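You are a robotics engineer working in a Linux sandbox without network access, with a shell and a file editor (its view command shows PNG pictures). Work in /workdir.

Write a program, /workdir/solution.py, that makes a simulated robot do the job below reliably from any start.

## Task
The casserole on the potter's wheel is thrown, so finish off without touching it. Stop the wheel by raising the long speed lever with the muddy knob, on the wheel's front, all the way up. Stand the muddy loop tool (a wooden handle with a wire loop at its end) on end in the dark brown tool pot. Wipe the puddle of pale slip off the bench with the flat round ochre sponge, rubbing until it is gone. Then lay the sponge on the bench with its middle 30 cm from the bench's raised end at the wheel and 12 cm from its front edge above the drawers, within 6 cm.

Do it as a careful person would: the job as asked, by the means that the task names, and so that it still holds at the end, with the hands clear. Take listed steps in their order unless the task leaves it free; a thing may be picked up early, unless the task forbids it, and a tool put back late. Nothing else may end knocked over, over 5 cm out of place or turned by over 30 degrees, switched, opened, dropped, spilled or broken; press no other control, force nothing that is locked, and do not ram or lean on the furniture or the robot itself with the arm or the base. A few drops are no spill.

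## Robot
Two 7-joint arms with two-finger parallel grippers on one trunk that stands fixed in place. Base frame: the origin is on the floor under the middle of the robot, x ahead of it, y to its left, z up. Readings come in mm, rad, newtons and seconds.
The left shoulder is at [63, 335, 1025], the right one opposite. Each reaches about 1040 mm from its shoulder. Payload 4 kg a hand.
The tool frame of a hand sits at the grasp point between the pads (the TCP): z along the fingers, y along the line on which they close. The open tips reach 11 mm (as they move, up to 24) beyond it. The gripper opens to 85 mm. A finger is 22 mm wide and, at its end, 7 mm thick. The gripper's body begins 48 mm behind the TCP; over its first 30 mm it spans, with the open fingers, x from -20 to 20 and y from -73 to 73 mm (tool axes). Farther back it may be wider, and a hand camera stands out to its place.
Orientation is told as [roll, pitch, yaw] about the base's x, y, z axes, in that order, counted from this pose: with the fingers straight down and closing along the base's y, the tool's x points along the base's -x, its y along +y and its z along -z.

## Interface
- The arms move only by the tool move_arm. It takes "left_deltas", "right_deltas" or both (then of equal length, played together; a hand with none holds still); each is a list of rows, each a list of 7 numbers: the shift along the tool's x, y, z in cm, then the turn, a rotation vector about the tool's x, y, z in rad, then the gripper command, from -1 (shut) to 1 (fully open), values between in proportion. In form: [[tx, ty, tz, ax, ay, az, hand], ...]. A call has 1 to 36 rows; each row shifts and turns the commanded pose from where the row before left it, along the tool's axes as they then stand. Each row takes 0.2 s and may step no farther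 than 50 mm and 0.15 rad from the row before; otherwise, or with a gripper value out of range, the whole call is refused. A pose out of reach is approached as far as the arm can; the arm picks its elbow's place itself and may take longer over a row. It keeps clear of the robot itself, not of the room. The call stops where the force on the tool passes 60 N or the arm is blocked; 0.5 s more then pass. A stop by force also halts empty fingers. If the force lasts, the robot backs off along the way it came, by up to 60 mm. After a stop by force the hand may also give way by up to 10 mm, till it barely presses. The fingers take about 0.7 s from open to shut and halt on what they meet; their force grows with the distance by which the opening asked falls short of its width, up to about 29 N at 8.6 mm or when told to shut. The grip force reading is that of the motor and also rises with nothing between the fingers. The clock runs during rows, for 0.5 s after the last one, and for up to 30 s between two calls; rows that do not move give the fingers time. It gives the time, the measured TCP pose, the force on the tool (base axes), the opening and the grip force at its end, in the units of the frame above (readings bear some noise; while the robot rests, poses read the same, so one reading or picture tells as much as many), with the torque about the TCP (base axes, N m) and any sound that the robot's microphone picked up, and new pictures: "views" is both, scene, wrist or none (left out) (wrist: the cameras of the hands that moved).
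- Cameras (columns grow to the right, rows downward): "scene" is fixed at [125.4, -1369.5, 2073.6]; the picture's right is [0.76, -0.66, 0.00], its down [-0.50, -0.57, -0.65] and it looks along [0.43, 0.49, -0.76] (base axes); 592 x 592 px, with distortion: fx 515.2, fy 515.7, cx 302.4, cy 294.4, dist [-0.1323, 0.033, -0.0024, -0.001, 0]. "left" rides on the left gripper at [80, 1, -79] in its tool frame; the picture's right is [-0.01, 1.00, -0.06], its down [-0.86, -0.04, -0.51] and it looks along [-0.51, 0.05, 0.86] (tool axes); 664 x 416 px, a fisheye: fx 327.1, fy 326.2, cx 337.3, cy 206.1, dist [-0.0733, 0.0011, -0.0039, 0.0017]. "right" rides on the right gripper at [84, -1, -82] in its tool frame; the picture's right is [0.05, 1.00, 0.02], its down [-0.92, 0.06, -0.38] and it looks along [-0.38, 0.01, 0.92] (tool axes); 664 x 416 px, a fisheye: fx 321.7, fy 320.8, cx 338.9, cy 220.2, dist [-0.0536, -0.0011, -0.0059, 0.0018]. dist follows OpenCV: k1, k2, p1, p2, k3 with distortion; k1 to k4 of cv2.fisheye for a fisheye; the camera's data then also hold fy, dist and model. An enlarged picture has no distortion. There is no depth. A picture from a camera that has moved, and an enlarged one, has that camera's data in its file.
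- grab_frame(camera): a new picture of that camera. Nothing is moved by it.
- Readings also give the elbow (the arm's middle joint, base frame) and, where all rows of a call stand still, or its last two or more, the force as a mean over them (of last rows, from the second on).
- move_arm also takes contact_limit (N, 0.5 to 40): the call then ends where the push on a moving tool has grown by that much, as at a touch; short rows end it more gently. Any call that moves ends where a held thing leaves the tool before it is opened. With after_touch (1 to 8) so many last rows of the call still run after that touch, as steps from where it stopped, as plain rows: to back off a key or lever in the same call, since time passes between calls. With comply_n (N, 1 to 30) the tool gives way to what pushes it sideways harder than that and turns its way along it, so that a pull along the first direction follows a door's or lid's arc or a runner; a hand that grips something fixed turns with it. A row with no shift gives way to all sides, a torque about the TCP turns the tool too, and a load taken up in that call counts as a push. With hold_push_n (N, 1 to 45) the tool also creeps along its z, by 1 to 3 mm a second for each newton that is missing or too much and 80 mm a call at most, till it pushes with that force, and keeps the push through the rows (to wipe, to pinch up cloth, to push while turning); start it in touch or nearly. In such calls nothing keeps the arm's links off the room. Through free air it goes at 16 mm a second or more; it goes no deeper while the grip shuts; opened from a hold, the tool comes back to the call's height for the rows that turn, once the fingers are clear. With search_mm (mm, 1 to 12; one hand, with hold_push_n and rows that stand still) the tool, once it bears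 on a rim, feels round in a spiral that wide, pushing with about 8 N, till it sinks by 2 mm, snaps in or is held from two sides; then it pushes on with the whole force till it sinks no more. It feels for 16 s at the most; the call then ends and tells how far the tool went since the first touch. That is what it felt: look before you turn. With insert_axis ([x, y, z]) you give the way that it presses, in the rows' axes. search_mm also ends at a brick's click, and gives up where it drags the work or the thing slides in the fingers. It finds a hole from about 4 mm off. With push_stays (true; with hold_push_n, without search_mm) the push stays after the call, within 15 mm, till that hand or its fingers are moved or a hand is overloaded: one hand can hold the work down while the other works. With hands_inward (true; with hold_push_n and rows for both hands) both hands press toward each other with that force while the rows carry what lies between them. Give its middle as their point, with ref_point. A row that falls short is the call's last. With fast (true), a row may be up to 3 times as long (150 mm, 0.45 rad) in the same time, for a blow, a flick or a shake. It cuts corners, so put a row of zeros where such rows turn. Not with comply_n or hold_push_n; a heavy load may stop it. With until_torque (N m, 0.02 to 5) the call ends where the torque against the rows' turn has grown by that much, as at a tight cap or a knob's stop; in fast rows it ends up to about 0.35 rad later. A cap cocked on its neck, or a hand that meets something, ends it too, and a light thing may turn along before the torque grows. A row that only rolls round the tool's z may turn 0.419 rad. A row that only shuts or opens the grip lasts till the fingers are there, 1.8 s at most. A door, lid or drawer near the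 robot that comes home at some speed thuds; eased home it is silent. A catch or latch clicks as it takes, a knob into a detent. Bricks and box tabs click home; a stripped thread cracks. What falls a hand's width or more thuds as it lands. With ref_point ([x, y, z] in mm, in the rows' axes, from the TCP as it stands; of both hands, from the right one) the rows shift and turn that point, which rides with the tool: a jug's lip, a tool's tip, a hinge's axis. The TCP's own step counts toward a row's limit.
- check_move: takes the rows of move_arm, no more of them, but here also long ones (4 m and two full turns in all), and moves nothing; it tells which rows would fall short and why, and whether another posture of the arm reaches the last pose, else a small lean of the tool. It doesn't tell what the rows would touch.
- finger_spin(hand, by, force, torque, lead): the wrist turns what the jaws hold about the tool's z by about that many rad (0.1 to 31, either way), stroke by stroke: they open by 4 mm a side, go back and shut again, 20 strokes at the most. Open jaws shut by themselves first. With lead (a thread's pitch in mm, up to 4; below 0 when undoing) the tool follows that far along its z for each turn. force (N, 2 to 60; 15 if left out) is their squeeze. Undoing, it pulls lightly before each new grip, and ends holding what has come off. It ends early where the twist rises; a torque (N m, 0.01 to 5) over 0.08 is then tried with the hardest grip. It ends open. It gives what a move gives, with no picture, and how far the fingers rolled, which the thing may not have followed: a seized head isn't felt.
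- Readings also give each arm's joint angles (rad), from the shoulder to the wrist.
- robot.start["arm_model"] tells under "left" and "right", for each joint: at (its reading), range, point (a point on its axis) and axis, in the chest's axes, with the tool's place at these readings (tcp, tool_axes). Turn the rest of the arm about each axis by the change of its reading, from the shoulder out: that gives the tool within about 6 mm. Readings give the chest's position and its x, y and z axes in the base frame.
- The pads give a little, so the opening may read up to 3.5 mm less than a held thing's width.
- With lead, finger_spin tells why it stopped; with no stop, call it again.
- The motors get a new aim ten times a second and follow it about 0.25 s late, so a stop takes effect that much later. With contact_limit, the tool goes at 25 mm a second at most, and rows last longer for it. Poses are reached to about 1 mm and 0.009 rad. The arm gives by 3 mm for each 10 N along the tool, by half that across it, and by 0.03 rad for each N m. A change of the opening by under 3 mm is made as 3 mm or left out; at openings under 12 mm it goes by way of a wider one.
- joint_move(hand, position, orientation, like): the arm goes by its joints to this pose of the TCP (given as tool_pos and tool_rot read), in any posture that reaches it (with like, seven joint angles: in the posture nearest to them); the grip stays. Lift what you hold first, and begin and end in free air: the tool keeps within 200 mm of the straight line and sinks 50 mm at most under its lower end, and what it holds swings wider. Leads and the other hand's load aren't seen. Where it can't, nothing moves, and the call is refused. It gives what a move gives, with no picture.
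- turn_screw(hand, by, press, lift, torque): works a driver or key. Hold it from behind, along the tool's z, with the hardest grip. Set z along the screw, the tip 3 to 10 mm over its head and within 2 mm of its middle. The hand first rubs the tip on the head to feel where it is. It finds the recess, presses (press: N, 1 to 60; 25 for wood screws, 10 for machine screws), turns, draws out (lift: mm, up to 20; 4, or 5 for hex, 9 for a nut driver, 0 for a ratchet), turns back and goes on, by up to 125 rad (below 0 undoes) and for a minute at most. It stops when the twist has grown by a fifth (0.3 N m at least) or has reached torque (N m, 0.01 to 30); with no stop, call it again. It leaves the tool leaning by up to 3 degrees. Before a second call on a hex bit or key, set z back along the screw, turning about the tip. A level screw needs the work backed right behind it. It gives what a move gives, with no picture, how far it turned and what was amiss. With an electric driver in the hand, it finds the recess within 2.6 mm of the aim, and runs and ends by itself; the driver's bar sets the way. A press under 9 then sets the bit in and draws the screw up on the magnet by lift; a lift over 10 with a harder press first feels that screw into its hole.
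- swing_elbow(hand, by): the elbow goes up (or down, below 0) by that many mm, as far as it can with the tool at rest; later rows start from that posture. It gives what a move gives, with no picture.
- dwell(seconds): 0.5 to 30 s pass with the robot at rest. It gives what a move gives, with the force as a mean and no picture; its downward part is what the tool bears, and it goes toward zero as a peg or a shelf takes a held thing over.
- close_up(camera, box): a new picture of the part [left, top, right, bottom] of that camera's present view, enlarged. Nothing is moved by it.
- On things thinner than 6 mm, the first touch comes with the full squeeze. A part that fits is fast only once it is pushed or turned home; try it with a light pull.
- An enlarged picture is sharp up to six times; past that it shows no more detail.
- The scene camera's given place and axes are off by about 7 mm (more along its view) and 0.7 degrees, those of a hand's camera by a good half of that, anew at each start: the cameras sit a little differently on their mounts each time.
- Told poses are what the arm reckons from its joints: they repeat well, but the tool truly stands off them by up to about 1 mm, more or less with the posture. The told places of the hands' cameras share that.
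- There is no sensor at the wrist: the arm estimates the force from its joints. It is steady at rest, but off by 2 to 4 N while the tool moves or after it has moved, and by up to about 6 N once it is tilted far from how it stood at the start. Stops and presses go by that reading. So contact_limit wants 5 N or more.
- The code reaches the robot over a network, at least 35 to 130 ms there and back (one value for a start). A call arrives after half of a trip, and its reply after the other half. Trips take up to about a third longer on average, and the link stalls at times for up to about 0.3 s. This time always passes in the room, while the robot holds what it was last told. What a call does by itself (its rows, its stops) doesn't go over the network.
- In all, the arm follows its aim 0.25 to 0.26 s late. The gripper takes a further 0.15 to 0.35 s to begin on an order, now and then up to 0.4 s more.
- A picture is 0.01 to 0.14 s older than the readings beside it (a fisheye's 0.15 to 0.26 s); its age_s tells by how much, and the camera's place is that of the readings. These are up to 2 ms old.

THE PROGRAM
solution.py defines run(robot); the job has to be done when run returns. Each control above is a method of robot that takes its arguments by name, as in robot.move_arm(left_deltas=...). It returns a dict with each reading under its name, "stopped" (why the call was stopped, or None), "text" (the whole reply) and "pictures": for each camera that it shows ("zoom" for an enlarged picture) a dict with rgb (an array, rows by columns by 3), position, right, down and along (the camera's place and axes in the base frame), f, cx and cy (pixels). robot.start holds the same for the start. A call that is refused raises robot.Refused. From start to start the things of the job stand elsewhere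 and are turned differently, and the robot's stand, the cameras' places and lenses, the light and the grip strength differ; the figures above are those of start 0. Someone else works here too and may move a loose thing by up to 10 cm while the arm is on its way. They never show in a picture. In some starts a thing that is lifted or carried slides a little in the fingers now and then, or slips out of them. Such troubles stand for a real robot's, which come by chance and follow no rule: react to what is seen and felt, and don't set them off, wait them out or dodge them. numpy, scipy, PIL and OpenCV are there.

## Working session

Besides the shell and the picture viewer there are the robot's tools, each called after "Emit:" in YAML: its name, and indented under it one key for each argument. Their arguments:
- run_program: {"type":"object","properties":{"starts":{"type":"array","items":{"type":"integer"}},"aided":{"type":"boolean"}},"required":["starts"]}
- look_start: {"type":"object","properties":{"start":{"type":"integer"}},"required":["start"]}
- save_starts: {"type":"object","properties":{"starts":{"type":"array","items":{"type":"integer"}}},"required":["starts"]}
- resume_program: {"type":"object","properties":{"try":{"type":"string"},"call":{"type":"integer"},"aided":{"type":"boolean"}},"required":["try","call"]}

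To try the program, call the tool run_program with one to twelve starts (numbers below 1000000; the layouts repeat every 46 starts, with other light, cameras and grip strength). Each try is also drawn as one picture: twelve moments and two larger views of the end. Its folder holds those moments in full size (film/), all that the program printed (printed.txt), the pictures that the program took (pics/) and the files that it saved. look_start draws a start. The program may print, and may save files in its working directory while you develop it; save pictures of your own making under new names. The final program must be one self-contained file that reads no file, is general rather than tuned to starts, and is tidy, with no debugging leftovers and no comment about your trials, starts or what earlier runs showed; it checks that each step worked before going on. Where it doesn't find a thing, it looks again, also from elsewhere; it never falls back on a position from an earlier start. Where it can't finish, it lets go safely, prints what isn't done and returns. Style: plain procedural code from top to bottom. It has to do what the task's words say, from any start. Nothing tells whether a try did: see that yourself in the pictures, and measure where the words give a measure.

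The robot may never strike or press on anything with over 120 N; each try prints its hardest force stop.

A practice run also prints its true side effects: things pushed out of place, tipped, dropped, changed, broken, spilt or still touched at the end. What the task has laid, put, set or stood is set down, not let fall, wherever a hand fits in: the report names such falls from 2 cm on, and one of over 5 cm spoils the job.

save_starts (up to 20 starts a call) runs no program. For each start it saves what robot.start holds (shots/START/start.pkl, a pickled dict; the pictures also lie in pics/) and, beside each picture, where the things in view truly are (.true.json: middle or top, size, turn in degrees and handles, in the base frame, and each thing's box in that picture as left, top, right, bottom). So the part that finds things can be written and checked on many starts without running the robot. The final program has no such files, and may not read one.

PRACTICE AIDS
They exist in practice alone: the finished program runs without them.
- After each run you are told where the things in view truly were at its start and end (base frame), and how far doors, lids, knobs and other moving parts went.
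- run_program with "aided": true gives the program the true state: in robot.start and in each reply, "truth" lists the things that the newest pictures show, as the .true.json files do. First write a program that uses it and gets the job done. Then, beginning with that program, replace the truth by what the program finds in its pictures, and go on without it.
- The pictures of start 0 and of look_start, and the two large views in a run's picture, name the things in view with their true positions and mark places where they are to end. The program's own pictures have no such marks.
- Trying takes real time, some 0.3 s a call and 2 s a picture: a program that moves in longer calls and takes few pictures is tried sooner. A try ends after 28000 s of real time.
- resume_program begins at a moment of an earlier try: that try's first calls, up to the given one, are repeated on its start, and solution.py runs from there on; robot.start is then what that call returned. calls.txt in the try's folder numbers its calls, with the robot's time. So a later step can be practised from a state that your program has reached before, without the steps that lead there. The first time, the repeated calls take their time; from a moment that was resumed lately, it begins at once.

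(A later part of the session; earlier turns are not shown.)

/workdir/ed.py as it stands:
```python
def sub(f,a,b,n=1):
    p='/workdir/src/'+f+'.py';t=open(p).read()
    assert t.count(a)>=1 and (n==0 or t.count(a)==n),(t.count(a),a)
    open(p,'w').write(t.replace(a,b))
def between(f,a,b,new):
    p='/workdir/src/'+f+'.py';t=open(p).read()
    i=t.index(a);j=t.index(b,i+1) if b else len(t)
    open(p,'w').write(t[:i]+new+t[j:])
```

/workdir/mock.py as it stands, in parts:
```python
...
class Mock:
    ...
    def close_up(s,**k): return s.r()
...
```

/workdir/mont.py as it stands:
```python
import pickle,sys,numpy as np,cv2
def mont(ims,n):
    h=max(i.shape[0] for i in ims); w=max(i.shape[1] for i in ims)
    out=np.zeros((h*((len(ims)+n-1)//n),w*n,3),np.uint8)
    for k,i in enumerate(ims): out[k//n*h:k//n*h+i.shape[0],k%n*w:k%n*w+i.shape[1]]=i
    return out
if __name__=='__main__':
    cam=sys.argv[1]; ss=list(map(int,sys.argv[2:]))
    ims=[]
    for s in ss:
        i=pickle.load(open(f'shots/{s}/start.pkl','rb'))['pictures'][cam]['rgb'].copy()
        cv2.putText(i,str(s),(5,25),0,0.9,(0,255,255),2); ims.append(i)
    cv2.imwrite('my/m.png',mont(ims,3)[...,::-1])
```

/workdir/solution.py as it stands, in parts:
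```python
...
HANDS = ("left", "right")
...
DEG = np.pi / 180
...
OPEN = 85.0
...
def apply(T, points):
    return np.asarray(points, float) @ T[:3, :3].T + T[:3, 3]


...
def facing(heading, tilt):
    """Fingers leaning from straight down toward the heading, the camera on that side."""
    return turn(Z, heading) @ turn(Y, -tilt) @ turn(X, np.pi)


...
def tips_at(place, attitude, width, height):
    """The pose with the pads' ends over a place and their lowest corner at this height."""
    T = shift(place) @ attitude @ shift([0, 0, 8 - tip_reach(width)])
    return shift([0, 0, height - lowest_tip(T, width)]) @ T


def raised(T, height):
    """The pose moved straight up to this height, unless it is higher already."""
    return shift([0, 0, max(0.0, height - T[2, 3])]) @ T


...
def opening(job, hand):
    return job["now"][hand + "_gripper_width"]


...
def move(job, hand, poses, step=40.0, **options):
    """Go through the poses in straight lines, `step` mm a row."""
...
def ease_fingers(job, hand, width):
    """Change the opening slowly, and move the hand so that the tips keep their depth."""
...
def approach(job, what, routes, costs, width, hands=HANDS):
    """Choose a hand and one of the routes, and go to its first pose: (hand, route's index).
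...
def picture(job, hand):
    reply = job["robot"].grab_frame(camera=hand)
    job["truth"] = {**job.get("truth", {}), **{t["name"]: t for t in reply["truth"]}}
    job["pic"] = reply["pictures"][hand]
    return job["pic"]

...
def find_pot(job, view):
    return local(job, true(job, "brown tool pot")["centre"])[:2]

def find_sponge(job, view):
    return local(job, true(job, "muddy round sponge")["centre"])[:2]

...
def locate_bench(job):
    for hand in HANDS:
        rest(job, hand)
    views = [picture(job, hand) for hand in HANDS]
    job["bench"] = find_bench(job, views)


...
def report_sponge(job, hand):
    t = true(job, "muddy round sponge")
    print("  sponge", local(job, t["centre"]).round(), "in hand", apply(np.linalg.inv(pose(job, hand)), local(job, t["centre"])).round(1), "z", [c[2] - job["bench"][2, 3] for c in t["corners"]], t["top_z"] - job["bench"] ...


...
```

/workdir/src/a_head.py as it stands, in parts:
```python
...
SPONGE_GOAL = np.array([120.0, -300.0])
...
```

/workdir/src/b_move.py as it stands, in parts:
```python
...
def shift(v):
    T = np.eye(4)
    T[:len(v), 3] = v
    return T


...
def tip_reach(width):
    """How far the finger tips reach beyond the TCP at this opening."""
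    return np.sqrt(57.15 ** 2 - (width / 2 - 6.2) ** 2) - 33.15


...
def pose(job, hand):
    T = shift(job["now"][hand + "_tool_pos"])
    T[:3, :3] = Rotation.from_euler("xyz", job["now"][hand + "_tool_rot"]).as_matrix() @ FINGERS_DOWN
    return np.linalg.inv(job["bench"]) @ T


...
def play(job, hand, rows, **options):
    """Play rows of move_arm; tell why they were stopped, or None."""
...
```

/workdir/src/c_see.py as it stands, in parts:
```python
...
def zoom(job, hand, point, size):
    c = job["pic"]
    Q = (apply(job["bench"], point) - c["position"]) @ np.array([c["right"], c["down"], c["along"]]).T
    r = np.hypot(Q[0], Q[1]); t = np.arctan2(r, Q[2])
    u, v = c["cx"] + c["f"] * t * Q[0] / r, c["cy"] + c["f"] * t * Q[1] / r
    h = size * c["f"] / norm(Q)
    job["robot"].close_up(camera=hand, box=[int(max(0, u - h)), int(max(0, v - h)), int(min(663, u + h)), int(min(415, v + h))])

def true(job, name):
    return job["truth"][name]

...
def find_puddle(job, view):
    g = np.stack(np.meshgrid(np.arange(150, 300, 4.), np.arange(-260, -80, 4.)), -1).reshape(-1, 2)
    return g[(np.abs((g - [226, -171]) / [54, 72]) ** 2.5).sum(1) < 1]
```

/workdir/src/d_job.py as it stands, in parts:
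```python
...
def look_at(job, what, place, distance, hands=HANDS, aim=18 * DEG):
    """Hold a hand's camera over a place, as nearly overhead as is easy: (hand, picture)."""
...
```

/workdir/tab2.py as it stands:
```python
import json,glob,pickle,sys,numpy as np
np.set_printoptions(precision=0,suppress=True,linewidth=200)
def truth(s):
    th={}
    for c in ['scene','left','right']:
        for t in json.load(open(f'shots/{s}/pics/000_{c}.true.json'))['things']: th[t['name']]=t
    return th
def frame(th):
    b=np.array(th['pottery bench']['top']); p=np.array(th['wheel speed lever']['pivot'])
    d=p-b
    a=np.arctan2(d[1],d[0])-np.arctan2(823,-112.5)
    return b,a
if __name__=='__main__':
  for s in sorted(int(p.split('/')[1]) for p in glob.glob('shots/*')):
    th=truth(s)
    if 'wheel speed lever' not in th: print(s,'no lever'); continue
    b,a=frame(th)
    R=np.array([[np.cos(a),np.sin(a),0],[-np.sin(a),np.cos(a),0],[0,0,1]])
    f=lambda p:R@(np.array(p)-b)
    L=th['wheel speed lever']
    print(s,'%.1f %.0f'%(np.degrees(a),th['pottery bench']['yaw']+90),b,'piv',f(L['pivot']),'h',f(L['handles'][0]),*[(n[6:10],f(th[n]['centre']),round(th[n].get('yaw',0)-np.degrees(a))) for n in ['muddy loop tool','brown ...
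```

View /workdir/my/m.png

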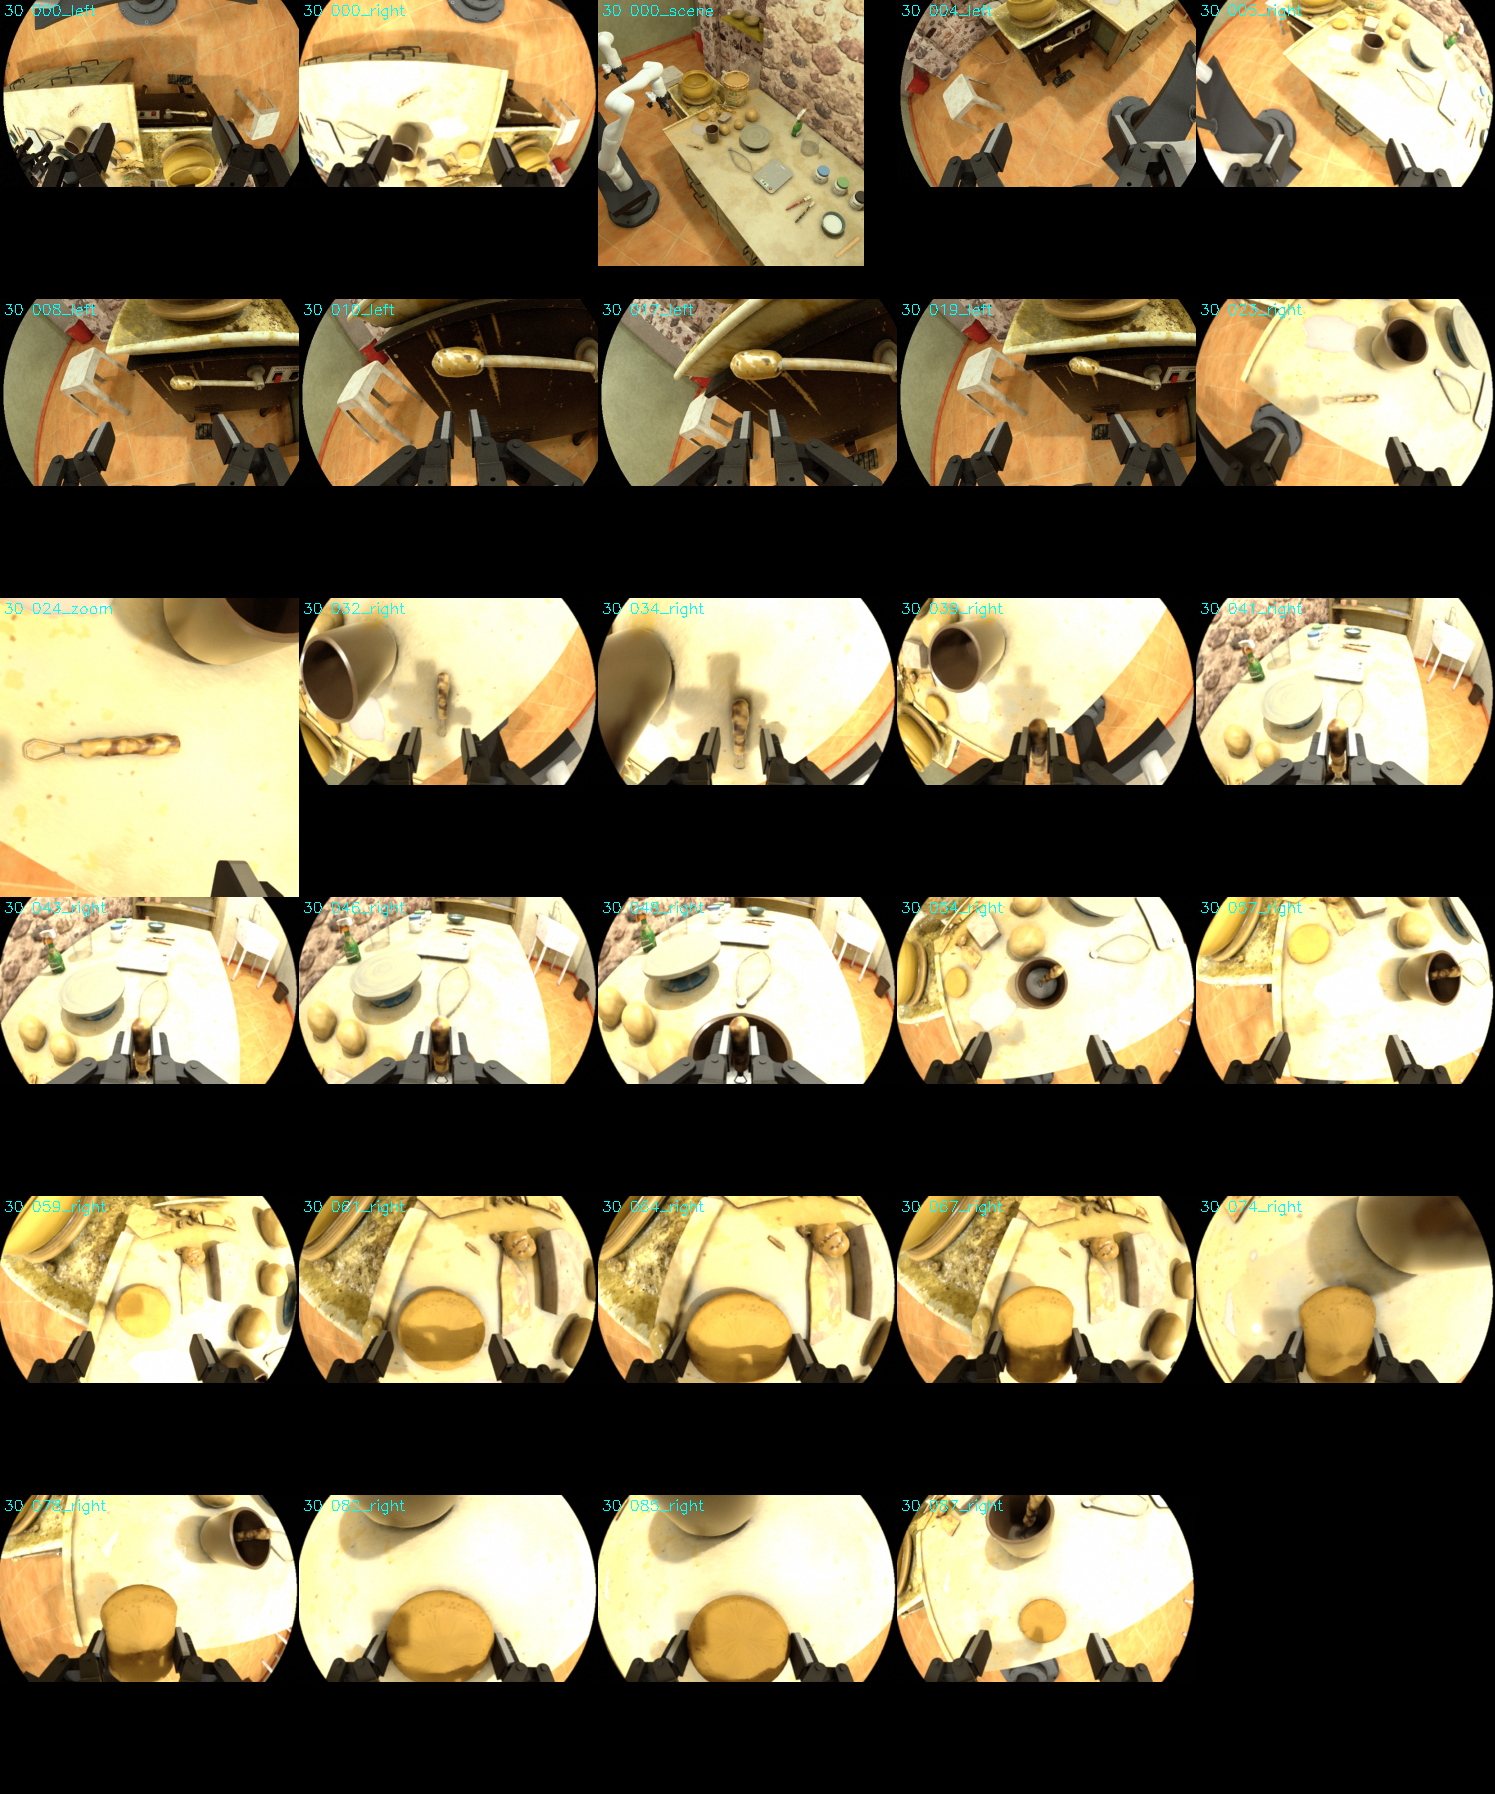

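```bash
cd /workdir && cat > src/x_exp.py <<'P'
def run(robot):
    job = {"robot": robot, "now": robot.start, "bench": np.eye(4), "busy": None, "pot": None,
           "pot_filled": False, "width": dict.fromkeys(HANDS, OPEN), "load": np.zeros((0, 5))}
    locate_bench(job)
    job["pot"] = find_pot(job, None)
    sponge = home = find_sponge(job, None)
    headings, tilts = np.arange(-120, 121, 10) * DEG, np.arange(0, 61, 6) * DEG
    choices = list(product(headings, tilts))
    grips = [tips_at(sponge, facing(*choice), OPEN, 8) for choice in choices]
    hand, index = approach(job, "the sponge", [[raised(T, 140), T] for T in grips], [3 * t + .3 * abs(h) for h, t in choices], OPEN)
    heading, tilt = choices[index]
    A = facing(heading, tilt)
    print("sponge", hand, heading / DEG, tilt / DEG)
    fwd = np.array([np.cos(heading), np.sin(heading)])
    for off, wide, depth, shut in ((0, 60, 13, 18), (0, 60, 9, 25), (22, 85, 10, 40), (28, 85, 8, 35)):
        print("== try", off, wide, depth, shut)
        picture(job, hand)
        sponge = find_sponge(job, None)
        job["width"][hand] = wide
        move(job, hand, [tips_at(sponge - off * fwd, A, wide, 32)], step=20)
        print(move(job, hand, [tips_at(sponge - off * fwd, A, wide, depth)], step=6), job["now"][hand + "_contact_force"])
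        ease_fingers(job, hand, shut)
        print(opening(job, hand), job["now"][hand + "_gripper_force"], job["now"][hand + "_contact_force"])
        print(move(job, hand, [tips_at(home - off * fwd, A, shut, 70)], step=15))
        picture(job, hand); report_sponge(job, hand)
        c = robot.start["pictures"]["scene"]
        job["pic"] = c
        Q = (apply(job["bench"], [*home, 65]) - c["position"]) @ np.array([c["right"], c["down"], c["along"]]).T
        u, v = c["cx"] + c["f"] * Q[0] / Q[2] * .985, c["cy"] + c["f"] * Q[1] / Q[2] * .985
        robot.close_up(camera="scene", box=[int(u - 35), int(v - 35), int(u + 35), int(v + 35)])
        print(move(job, hand, [tips_at(home - off * fwd, A, shut, depth + 3)], step=15), job["now"][hand + "_contact_force"])
        ease_fingers(job, hand, wide)
        move(job, hand, [tips_at(home - off * fwd, A, wide, 60)], step=10)
        picture(job, hand); report_sponge(job, hand)
P
cat > bx.sh <<'P'
#!/bin/bash
cd /workdir; for p in a_head b_move c_see d_job x_exp z_debug; do cat src/$p.py; echo; echo; done > solution.py
P
chmod +x bx.sh; ./bx.sh
```

```text
(no output)
```

Emit:
run_program:
  starts: [24,5,18]
  aided: true

```text
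start 24: the program ran to its end; ended at 69 s after 49 calls; force stops 0; side effects: sponge was laid on the spill, not wiped over it; picture: runs/009_start24/film.png
truly, at the start (base frame, mm): wheel speed lever middle [664.0, 133.0, 536.0], turned to 20.0 degrees (shut 0.0, open 30.0); muddy loop tool middle [432.0, -352.0, 716.0], turned 16.0 degrees; brown tool pot middle [602.0, -410.0, 766.0], turned 145.0 degrees; muddy round sponge middle [705.0, -140.0, 720.0]; pottery bench top [661.0, -737.0, 709.0], turned -96.0 degrees; middle-sized clay ball middle [724.0, -371.0, 740.0]; wet clay dab middle [680.0, -66.0, 721.0]
truly, at the end (base frame, mm): wheel speed lever middle [664.0, 133.0, 536.0], turned to 20.0 degrees (shut 0.0, open 30.0); muddy loop tool middle [432.0, -352.0, 716.0], turned 16.0 degrees; brown tool pot middle [602.0, -410.0, 766.0], turned 145.0 degrees; muddy round sponge middle [705.0, -140.0, 720.0]; pottery bench top [661.0, -737.0, 709.0], turned -96.0 degrees; wet clay dab middle [680.0, -66.0, 721.0]; dry clay scrap middle [775.0, -164.0, 711.0], turned -127.0 degrees; pointed wooden rib middle [758.0, -210.0, 712.0], turned -96.0 degrees; dry clay scrap middle [816.0, -171.0, 714.0], turned -123.0 degrees; small clay lump middle [816.0, -196.0, 722.0]; square wooden rib middle [853.0, -109.0, 711.0], turned -96.0 degrees; plaster block middle [810.0, -270.0, 726.0], turned -96.0 degrees; dry clay scrap middle [869.0, -165.0, 715.0], turned 3.0 degrees; wet clay scrap middle [884.0, -135.0, 713.0]; dry clay scrap middle [879.0, -182.0, 713.0], turned -73.0 degrees; wet clay scrap middle [894.0, -164.0, 718.0]
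truly, parts that move: wheel speed lever turns from 0 (shut) to 30 (open) degrees: 20 at the start, 20 to 20 on the way, 20 at the end

start 5: the program ran to its end; ended at 63 s after 49 calls; force stops 0; side effects: sponge was laid on the spill, not wiped over it; picture: runs/009_start5/film.png
truly, at the start (base frame, mm): wheel speed lever middle [592.0, 182.0, 542.0], turned to 20.0 degrees (shut 0.0, open 30.0); muddy loop tool middle [781.0, -223.0, 722.0], turned 139.0 degrees; brown tool pot middle [945.0, -259.0, 772.0], turned -42.0 degrees; muddy round sponge middle [818.0, 24.0, 726.0]; pottery bench top [1222.0, -419.0, 715.0], turned -50.0 degrees
truly, at the end (base frame, mm): wheel speed lever middle [592.0, 182.0, 542.0], turned to 20.0 degrees (shut 0.0, open 30.0); muddy loop tool middle [781.0, -223.0, 722.0], turned 139.0 degrees; brown tool pot middle [945.0, -259.0, 772.0], turned -42.0 degrees; muddy round sponge middle [833.0, 29.0, 726.0]; pottery bench top [1222.0, -419.0, 715.0], turned -50.0 degrees; wet clay dab middle [748.0, 56.0, 728.0]; dry clay scrap middle [874.0, 60.0, 717.0], turned -108.0 degrees; pointed wooden rib middle [906.0, 14.0, 718.0], turned -50.0 degrees; dry clay scrap middle [917.0, 83.0, 720.0], turned -77.0 degrees; small clay lump middle [935.0, 65.0, 729.0]; square wooden rib middle [897.0, 152.0, 717.0], turned -50.0 degrees; dry clay scrap middle [949.0, 126.0, 721.0], turned 49.0 degrees; dry clay crumb middle [731.0, 149.0, 636.0], turned -55.0 degrees; wet clay scrap middle [938.0, 157.0, 720.0]; dry clay scrap middle [968.0, 121.0, 719.0], turned -26.0 degrees; dry clay chip middle [804.0, 177.0, 637.0], turned -50.0 degrees
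truly, parts that move: wheel speed lever turns from 0 (shut) to 30 (open) degrees: 20 at the start, 20 to 20 on the way, 20 at the end

start 18: the program ran to its end; ended at 69 s after 49 calls; force stops 0; side effects: sponge was laid on the spill, not wiped over it; picture: runs/009_start18/film.png
truly, at the start (base frame, mm): wheel speed lever middle [864.0, 231.0, 540.0], turned to 20.0 degrees (shut 0.0, open 30.0); muddy loop tool middle [747.0, -287.0, 721.0], turned -83.0 degrees; brown tool pot middle [880.0, -344.0, 771.0], turned 179.0 degrees; muddy round sponge middle [960.0, -28.0, 725.0]; pottery bench top [1039.0, -621.0, 713.0], turned -85.0 degrees
truly, at the end (base frame, mm): wheel speed lever middle [864.0, 231.0, 540.0], turned to 20.0 degrees (shut 0.0, open 30.0); muddy loop tool middle [747.0, -287.0, 721.0], turned -83.0 degrees; brown tool pot middle [880.0, -344.0, 771.0], turned 179.0 degrees; muddy round sponge middle [966.0, -25.0, 725.0]; pottery bench top [1039.0, -621.0, 713.0], turned -85.0 degrees; wet clay dab middle [921.0, 39.0, 726.0]; pointed wooden rib middle [1026.0, -86.0, 716.0], turned -85.0 degrees; dry clay scrap middle [1049.0, -18.0, 715.0], turned -107.0 degrees; dry clay scrap middle [1075.0, -35.0, 719.0], turned -111.0 degrees; small clay lump middle [1080.0, -60.0, 727.0]; square wooden rib middle [1098.0, 32.0, 716.0], turned -85.0 degrees; plaster block middle [1087.0, -147.0, 730.0], turned -98.0 degrees; dry clay scrap middle [1126.0, -19.0, 720.0], turned 15.0 degrees; dry clay scrap middle [1139.0, -33.0, 718.0], turned -61.0 degrees; wet clay scrap middle [1135.0, 14.0, 718.0]; wet clay scrap middle [1149.0, -13.0, 722.0]
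truly, parts that move: wheel speed lever turns from 0 (shut) to 30 (open) degrees: 20 at the start, 20 to 20 on the way, 20 at the end
```

```bash
cd /workdir; for s in 24 5 18; do echo ==== $s; cut -c1-230 runs/009_start$s/out.txt | sed 's/np.float64//g' | grep -v close_up; done; python - <<'P'
import glob,cv2
from mont import mont
ims=[]
for s in (24,5,18):
    z=sorted(glob.glob(f'runs/009_start{s}/pics/*zoom.png'))
    ims+=[cv2.resize(cv2.imread(f),(360,360),interpolation=cv2.INTER_AREA) for f in z]
cv2.imwrite('my/m.png',mont(ims,4))
P
```

```text
==== 24
sponge right -10.0 0.0
== try 0 60 13 18
None [-0.6, 0.2, 5.3]
18.5 5.4 [-0.4, 0.1, 7.8]
   #10 t=25.9 move_arm stopped in row 4 (right hand): the held thing left the tool; the commanded pose is now the measured one
stopped in row 4 (right hand): the held thing left the tool; the commanded pose is now the measured one
  sponge [337. -77.  11.] in hand [ 9.4 -8.2 67.2] z [(4.0), (4.0), (4.0), (4.0)] 24.0 17.0 0.1 [1.5, 0.4, -1.9] tips 54.3
None [-0.8, 1.5, 7.3]
  sponge [339. -68.  11.] in hand [  8.8 -14.6  68. ] z [(4.0), (4.0), (4.0), (4.0)] 24.0 59.9 0.0 [1.2, 1.0, -1.6] tips 60.1
== try 0 60 9 25
None [-0.2, 0.2, 8.3]
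24.4 7.2 [-1.7, -1.0, 9.8]
   #21 t=38.3 move_arm stopped in row 4 (right hand): the held thing left the tool; the commanded pose is now the measured one
stopped in row 4 (right hand): the held thing left the tool; the commanded pose is now the measured one
  sponge [331. -69.  11.] in hand [  3.7 -14.8  73.5] z [(4.0), (4.0), (4.0), (4.0)] 25.0 25.5 0.1 [1.7, 1.7, -1.3] tips 60.8
None [-0.4, 0.2, 9.2]
  sponge [332. -75.  11.] in hand [ 4.5 -8.9 64.5] z [(4.0), (4.0), (4.0), (4.0)] 24.0 59.9 0.0 [1.5, -0.2, -0.6] tips 56.7
== try 22 85 10 40
None [1.3, 0.4, -1.1]
39.2 6.2 [1.2, 0.8, 0.5]
None
  sponge [327. -84.  55.] in hand [22.2  1.1 36.8] z [(48.0), (55.0), (50.0), (58.0)] 73.0 38.5 2.9 [0.4, 1.1, -2.0] tips 69.2
None [-0.1, 0.7, 3.0]
  sponge [328. -82.  11.] in hand [22.4 -0.4 60.4] z [(4.0), (4.0), (4.0), (4.0)] 24.0 85.1 0.2 [1.0, 0.4, -1.2] tips 60.4
== try 28 85 8 35
None [1.1, 1.2, -1.0]
33.3 6.9 [-0.3, 1.2, 1.2]
None
  sponge [325. -83.  53.] in hand [25.9  1.4 39.5] z [(40.0), (52.0), (52.0), (55.0)] 73.0 32.6 3.3 [1.2, 1.2, -1.2] tips 69.2
None [-0.4, 1.1, 2.8]
  sponge [327. -82.  11.] in hand [27.9  0.6 59.8] z [(4.0), (4.0), (4.0), (4.0)] 24.0 85.1 0.1 [1.6, 1.1, -1.2] tips 59.8
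cpu 1.5
==== 5
sponge left -59.99999999999999 24.0
== try 0 60 13 18
None [-1.0, -0.2, 8.4]
19.6 4.8 [-1.3, 0.1, 9.2]
   #10 t=20.7 move_arm stopped in row 4 (left hand): the held thing left the tool; the commanded pose is now the measured one
stopped in row 4 (left hand): the held thing left the tool; the commanded pose is now the measured one
  sponge [339. -74.  11.] in hand [-21.5 -12.4  67.2] z [(5.0), (5.0), (5.0), (5.0)] 25.0 17.6 0.0 [-0.7, -0.4, 3.2] tips 55.9
None [-0.5, -0.6, 9.0]
  sponge [349. -65.  11.] in hand [-26.6 -26.3  62.2] z [(4.0), (5.0), (5.0), (5.0)] 25.0 60.0 0.0 [-0.8, 0.3, 1.3] tips 58.1
== try 0 60 9 25
None [-1.5, 0.6, 10.0]
26.4 5.4 [-1.5, 0.7, 11.8]
   #21 t=33.8 move_arm stopped in row 4 (left hand): the held thing left the tool; the commanded pose is now the measured one
stopped in row 4 (left hand): the held thing left the tool; the commanded pose is now the measured one
  sponge [336. -73.  11.] in hand [-23.   -7.5  65.7] z [(5.0), (5.0), (5.0), (5.0)] 25.0 24.4 0.2 [-0.1, -0.6, 2.0] tips 55.4
None [-0.8, 0.1, 9.4]
  sponge [340. -66.  11.] in hand [-26.3 -17.1  58.9] z [(4.0), (5.0), (4.0), (5.0)] 25.0 59.6 0.1 [1.2, 0.3, 3.3] tips 54.9
== try 22 85 10 40
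None [-0.7, -0.1, 3.4]
42.0 5.4 [-0.7, -1.2, 5.2]
None
  sponge [331. -85.  64.] in hand [18.5 -0.3 39.3] z [(61.0), (57.0), (61.0), (66.0)] 81.0 40.8 2.4 [0.0, -0.2, 2.4] tips 68.9
None [0.6, -0.9, 6.5]
  sponge [328. -81.  11.] in hand [-4.1  0.1 65.9] z [(5.0), (5.0), (5.0), (5.0)] 25.0 85.2 0.2 [1.0, 0.2, 2.5] tips 59.1
== try 28 85 8 35
None [0.1, -0.7, 3.5]
36.4 5.2 [-1.3, -0.5, 5.6]
   #43 t=58.5 move_arm stopped in row 4 (left hand): the held thing left the tool; the commanded pose is now the measured one
stopped in row 4 (left hand): the held thing left the tool; the commanded pose is now the measured one
  sponge [340. -81.  11.] in hand [  9.8 -10.5  77.7] z [(5.0), (5.0), (5.0), (5.0)] 25.0 34.8 0.1 [0.1, -1.4, 1.7] tips 53.9
None [-2.3, -0.1, 7.4]
  sponge [342. -87.  11.] in hand [11.7 -8.4 73.9] z [(5.0), (5.0), (5.0), (5.0)] 25.0 84.8 0.1 [-1.6, -0.5, 2.0] tips 60.1
cpu 1.5
==== 18
sponge right 20.0 54.0
== try 0 60 13 18
None [1.0, -0.1, 7.0]
18.9 5.0 [0.8, -1.1, 5.2]
   #10 t=20.8 move_arm stopped in row 4 (right hand): the held thing left the tool; the commanded pose is now the measured one
stopped in row 4 (right hand): the held thing left the tool; the commanded pose is now the measured one
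  sponge [329. -90.  12.] in hand [-44.1   9.7  49.6] z [(5.0), (5.0), (5.0), (5.0)] 25.0 17.0 0.0 [1.5, 0.4, 0.1] tips 55.2
None [-0.3, 0.3, 5.4]
  sponge [ 330. -105.   12.] in hand [-47.5  22.3  41. ] z [(5.0), (5.0), (5.0), (5.0)] 25.0 59.2 0.1 [0.7, -0.1, -0.3] tips 55.8
== try 0 60 9 25
None [0.2, -1.0, 7.5]
26.6 4.8 [-0.1, -0.8, 7.3]
   #21 t=36.2 move_arm stopped in row 4 (right hand): the held thing left the tool; the commanded pose is now the measured one
stopped in row 4 (right hand): the held thing left the tool; the commanded pose is now the measured one
  sponge [327. -91.  12.] in hand [-42.9   6.3  46.2] z [(5.0), (5.0), (5.0), (5.0)] 25.0 24.4 0.0 [1.0, -0.7, 0.8] tips 52.4
None [-0.7, -1.0, 6.6]
  sponge [329. -97.  12.] in hand [-43.5  15.5  41. ] z [(5.0), (5.0), (5.0), (5.0)] 25.0 59.2 0.1 [0.8, -1.4, 1.2] tips 52.6
== try 22 85 10 40
None [1.3, 0.8, 0.2]
38.9 5.1 [0.5, 0.0, 1.3]
None
  sponge [319. -85.  43.] in hand [-23.8  -0.7  48. ] z [(25.0), (33.0), (42.0), (41.0)] 82.0 40.7 2.5 [1.6, 0.0, -0.2] tips 69.9
   #35 t=52.3 move_arm stopped in row 4 (right hand): the held thing left the tool; the commanded pose is now the measured one
stopped in row 4 (right hand): the held thing left the tool; the commanded pose is now the measured one [1.2, -1.3, -0.5]
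  sponge [351. -69.  12.] in hand [-19.7  -4.9  77.6] z [(5.0), (5.0), (5.0), (5.0)] 25.0 85.1 0.1 [1.9, 0.1, -0.3] tips 59.5
== try 28 85 8 35
None [1.4, -0.3, 0.0]
34.8 4.4 [0.8, -1.1, 0.9]
None
  sponge [329. -81.  59.] in hand [ 0.3  0.  50.9] z [(52.0), (57.0), (62.0), (61.0)] 78.0 34.0 3.0 [2.9, 0.3, -0.5] tips 67.8
None [-0.3, -1.0, 2.0]
  sponge [334. -80.  12.] in hand [-28.3  -1.1  65.8] z [(5.0), (5.0), (5.0), (5.0)] 25.0 85.1 0.0 [2.1, -0.6, -0.1] tips 59.6
cpu 1.1
```

View /workdir/my/m.png

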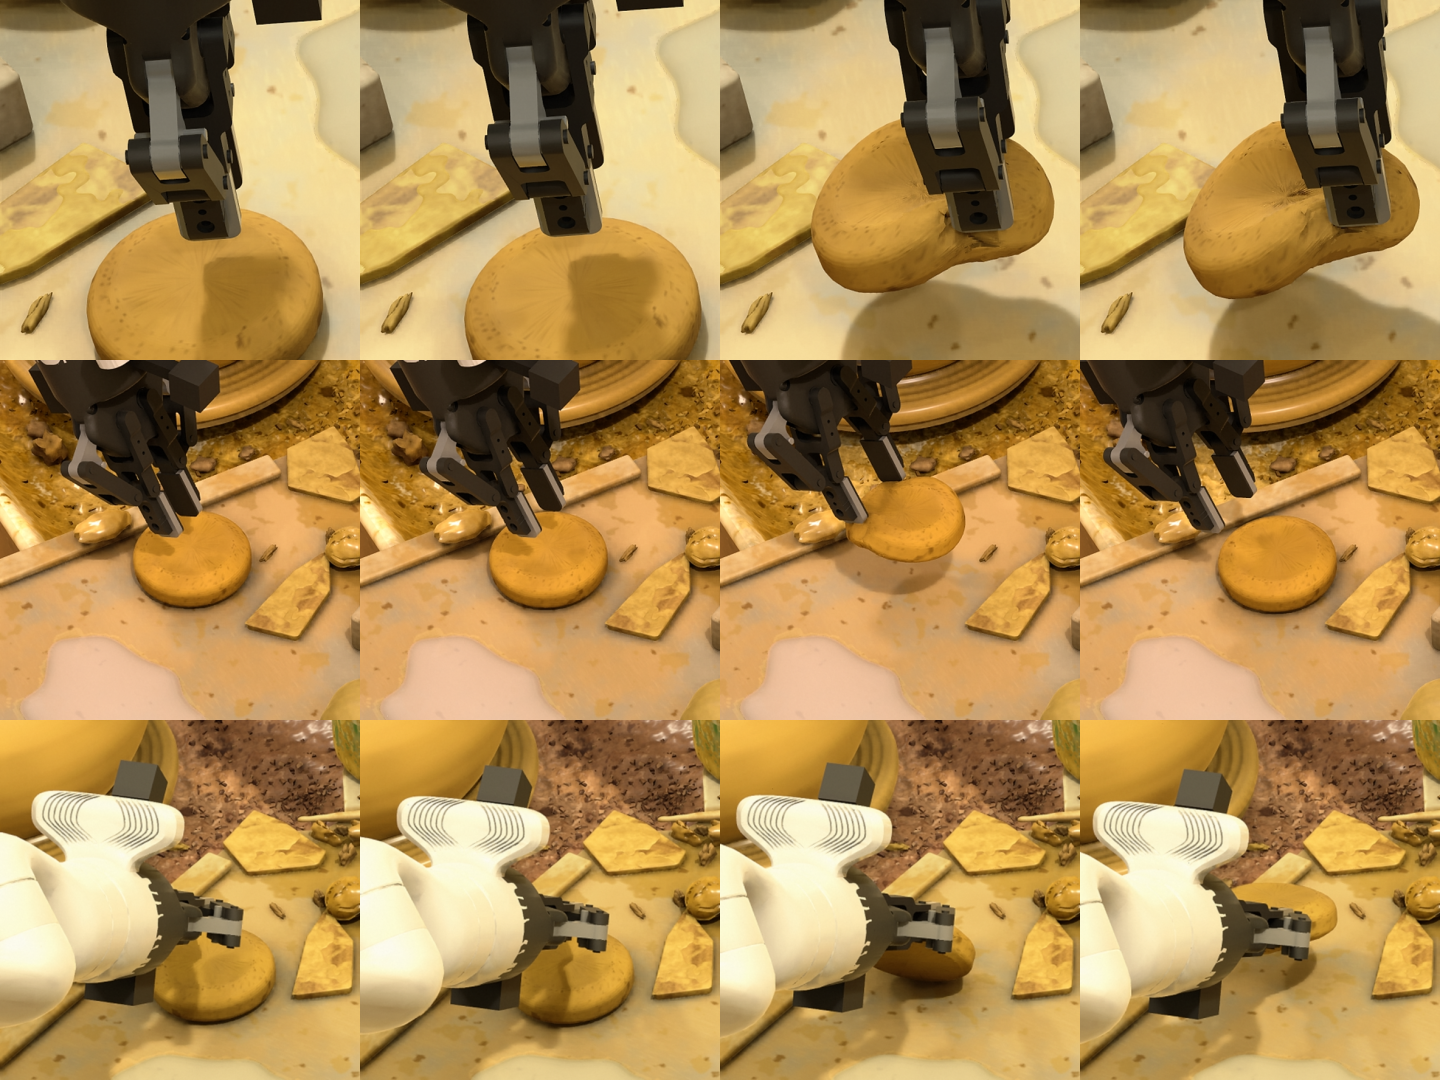

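```bash
cd /workdir && python - <<'P'
from ed import *
between('b_move','def ease_fingers','def swing_to','''def ease_fingers(job, hand, width):
    """Change the opening bit by bit, and move the hand so that the tips keep their depth."""
    widths = OPEN - np.linspace(np.sqrt(OPEN - job["width"][hand] + 9), np.sqrt(OPEN - width + 9), 6) ** 2 + 9
    job["width"][hand] = width
    rows = []
    for before, after in zip(widths, widths[1:]):
        order = min(1.0, 2 * after / OPEN - 1)
        rows += [[0, 0, 0, 0, 0, 0, order],
                 [0, 0, (tip_reach(before) - tip_reach(after)) / 10, 0, 0, 0, order]]
    play(job, hand, rows)


''')
from tab2 import truth
for s in (24,3,5,18,9,30,17,1,27,12): print(s,truth(s)['pottery bench']['top'])
P
cat > src/x_exp.py <<'P'
def run(robot):
    job = {"robot": robot, "now": robot.start, "bench": np.eye(4), "busy": None, "pot": None,
           "pot_filled": False, "width": dict.fromkeys(HANDS, OPEN), "load": np.zeros((0, 5))}
    locate_bench(job)
    key = tuple(int(v) for v in true(job, "pottery bench")["top"][:2])
    least, off, depth, shut, pitch = PARS[key]
    print(PARS[key])
    global SQUEEZED
    SQUEEZED = shut
    job["pot"] = find_pot(job, None); job["pot_filled"] = True
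    sponge = find_sponge(job, None); puddle = find_puddle(job, None)
    headings, tilts = np.arange(-120, 121, 10) * DEG, np.arange(least, 61, 6) * DEG
    choices = list(product(headings, tilts))
    def at(place, heading, tilt, width, height, back=0):
        return tips_at(place - (off + back) * np.array([np.cos(heading), np.sin(heading)]), facing(heading, tilt), width, height)
    grips = [at(sponge, *choice, OPEN, depth) for choice in choices]
    hand, index = approach(job, "the sponge", [[raised(T, 120), T] for T in grips], [3 * t + .5 * abs(h) for h, t in choices], OPEN)
    heading, tilt = choices[index]
    print("sponge", hand, heading / DEG, tilt / DEG)
    move(job, hand, [at(sponge, heading, tilt, OPEN, 32, 14)], step=20)
    picture(job, hand)
    sponge = find_sponge(job, None)
    print(move(job, hand, [at(sponge, heading, tilt, OPEN, 32, 14), at(sponge, heading, tilt, OPEN, depth, 12), at(sponge, heading, tilt, OPEN, depth)], step=7))
    ease_fingers(job, hand, shut)
    picture(job, hand); report_sponge(job, hand)
    print(move(job, hand, [at(sponge, heading, tilt, shut, 25)], step=10))
    picture(job, hand); report_sponge(job, hand)
    wt = tilt - pitch * DEG
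    heading = np.clip(heading, -30 * DEG, 30 * DEG)
    path = []
    for k, x in enumerate(np.linspace(272, 180, 5)):
        path += [at(np.array([x, y]), heading, wt, shut, 1.5) for y in ((-105, -228) if k % 2 == 0 else (-228, -105))]
    print(move(job, hand, [shift(25 * Z) @ path[0], path[0]], step=15), job["now"][hand + "_contact_force"])
    print(move(job, hand, path[:5], step=18), job["now"][hand + "_contact_force"])
    c = robot.start["pictures"]["scene"]
    def scene(p, r):
        Q = (apply(job["bench"], p) - c["position"]) @ np.array([c["right"], c["down"], c["along"]]).T
        u, v = c["cx"] + c["f"] * Q[0] / Q[2] * .985, c["cy"] + c["f"] * Q[1] / Q[2] * .985
        r *= c["f"] / Q[2]
        robot.close_up(camera="scene", box=[int(u - r), int(v - r), int(u + r), int(v + r)])
    scene([226, -120, 10], 110)
    print(move(job, hand, path[5:], step=18), job["now"][hand + "_contact_force"])
    picture(job, hand); report_sponge(job, hand)
    print(move(job, hand, [shift(22 * Z) @ path[-1], at(np.array([105, -220]), heading, tilt, shut, 25), at(SPONGE_GOAL - [15, 0], heading, tilt, shut, 25)], step=20))
    picture(job, hand); report_sponge(job, hand)
    print(move(job, hand, [at(SPONGE_GOAL - [15, 0], heading, tilt, shut, depth)], step=10))
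    ease_fingers(job, hand, OPEN)
    move(job, hand, [at(SPONGE_GOAL - [15, 0], heading, tilt, OPEN, depth + 2, 15), at(SPONGE_GOAL - [15, 0], heading, tilt, OPEN, 35, 20)], step=6)
    picture(job, hand); report_sponge(job, hand)
    move(job, hand, [raised(pose(job, hand), 180)])
    look_at(job, "the puddle", [*puddle.mean(0), 0], 300, [hand])
    scene([226, -170, 0], 110)

P
python - <<'P'
from tab2 import truth
pars={24:(0,22,6,45,0),3:(15,22,4,45,10),5:(24,22,4,40,10),18:(30,22,3.5,40,10),9:(24,22,5,50,0),30:(18,22,5,35,5),17:(12,22,4,30,15),1:(12,19,6,52,8),27:(30,22,3.5,45,5),12:(12,17,5,45,8)}
open('/workdir/src/x_exp.py','a').write('PARS=%r\n'%{tuple(int(v) for v in truth(s)['pottery bench']['top'][:2]):p for s,p in pars.items()})
P
./bx.sh
```

```text
24 [661.0, -737.0, 709.0]
3 [641.0, -754.0, 710.0]
5 [1222.0, -419.0, 715.0]
18 [1039.0, -621.0, 713.0]
9 [956.0, -414.0, 716.0]
30 [796.0, -737.0, 707.0]
17 [281.0, -1015.0, 706.0]
1 [595.0, -710.0, 706.0]
27 [885.0, -641.0, 714.0]
12 [742.0, -594.0, 707.0]
```

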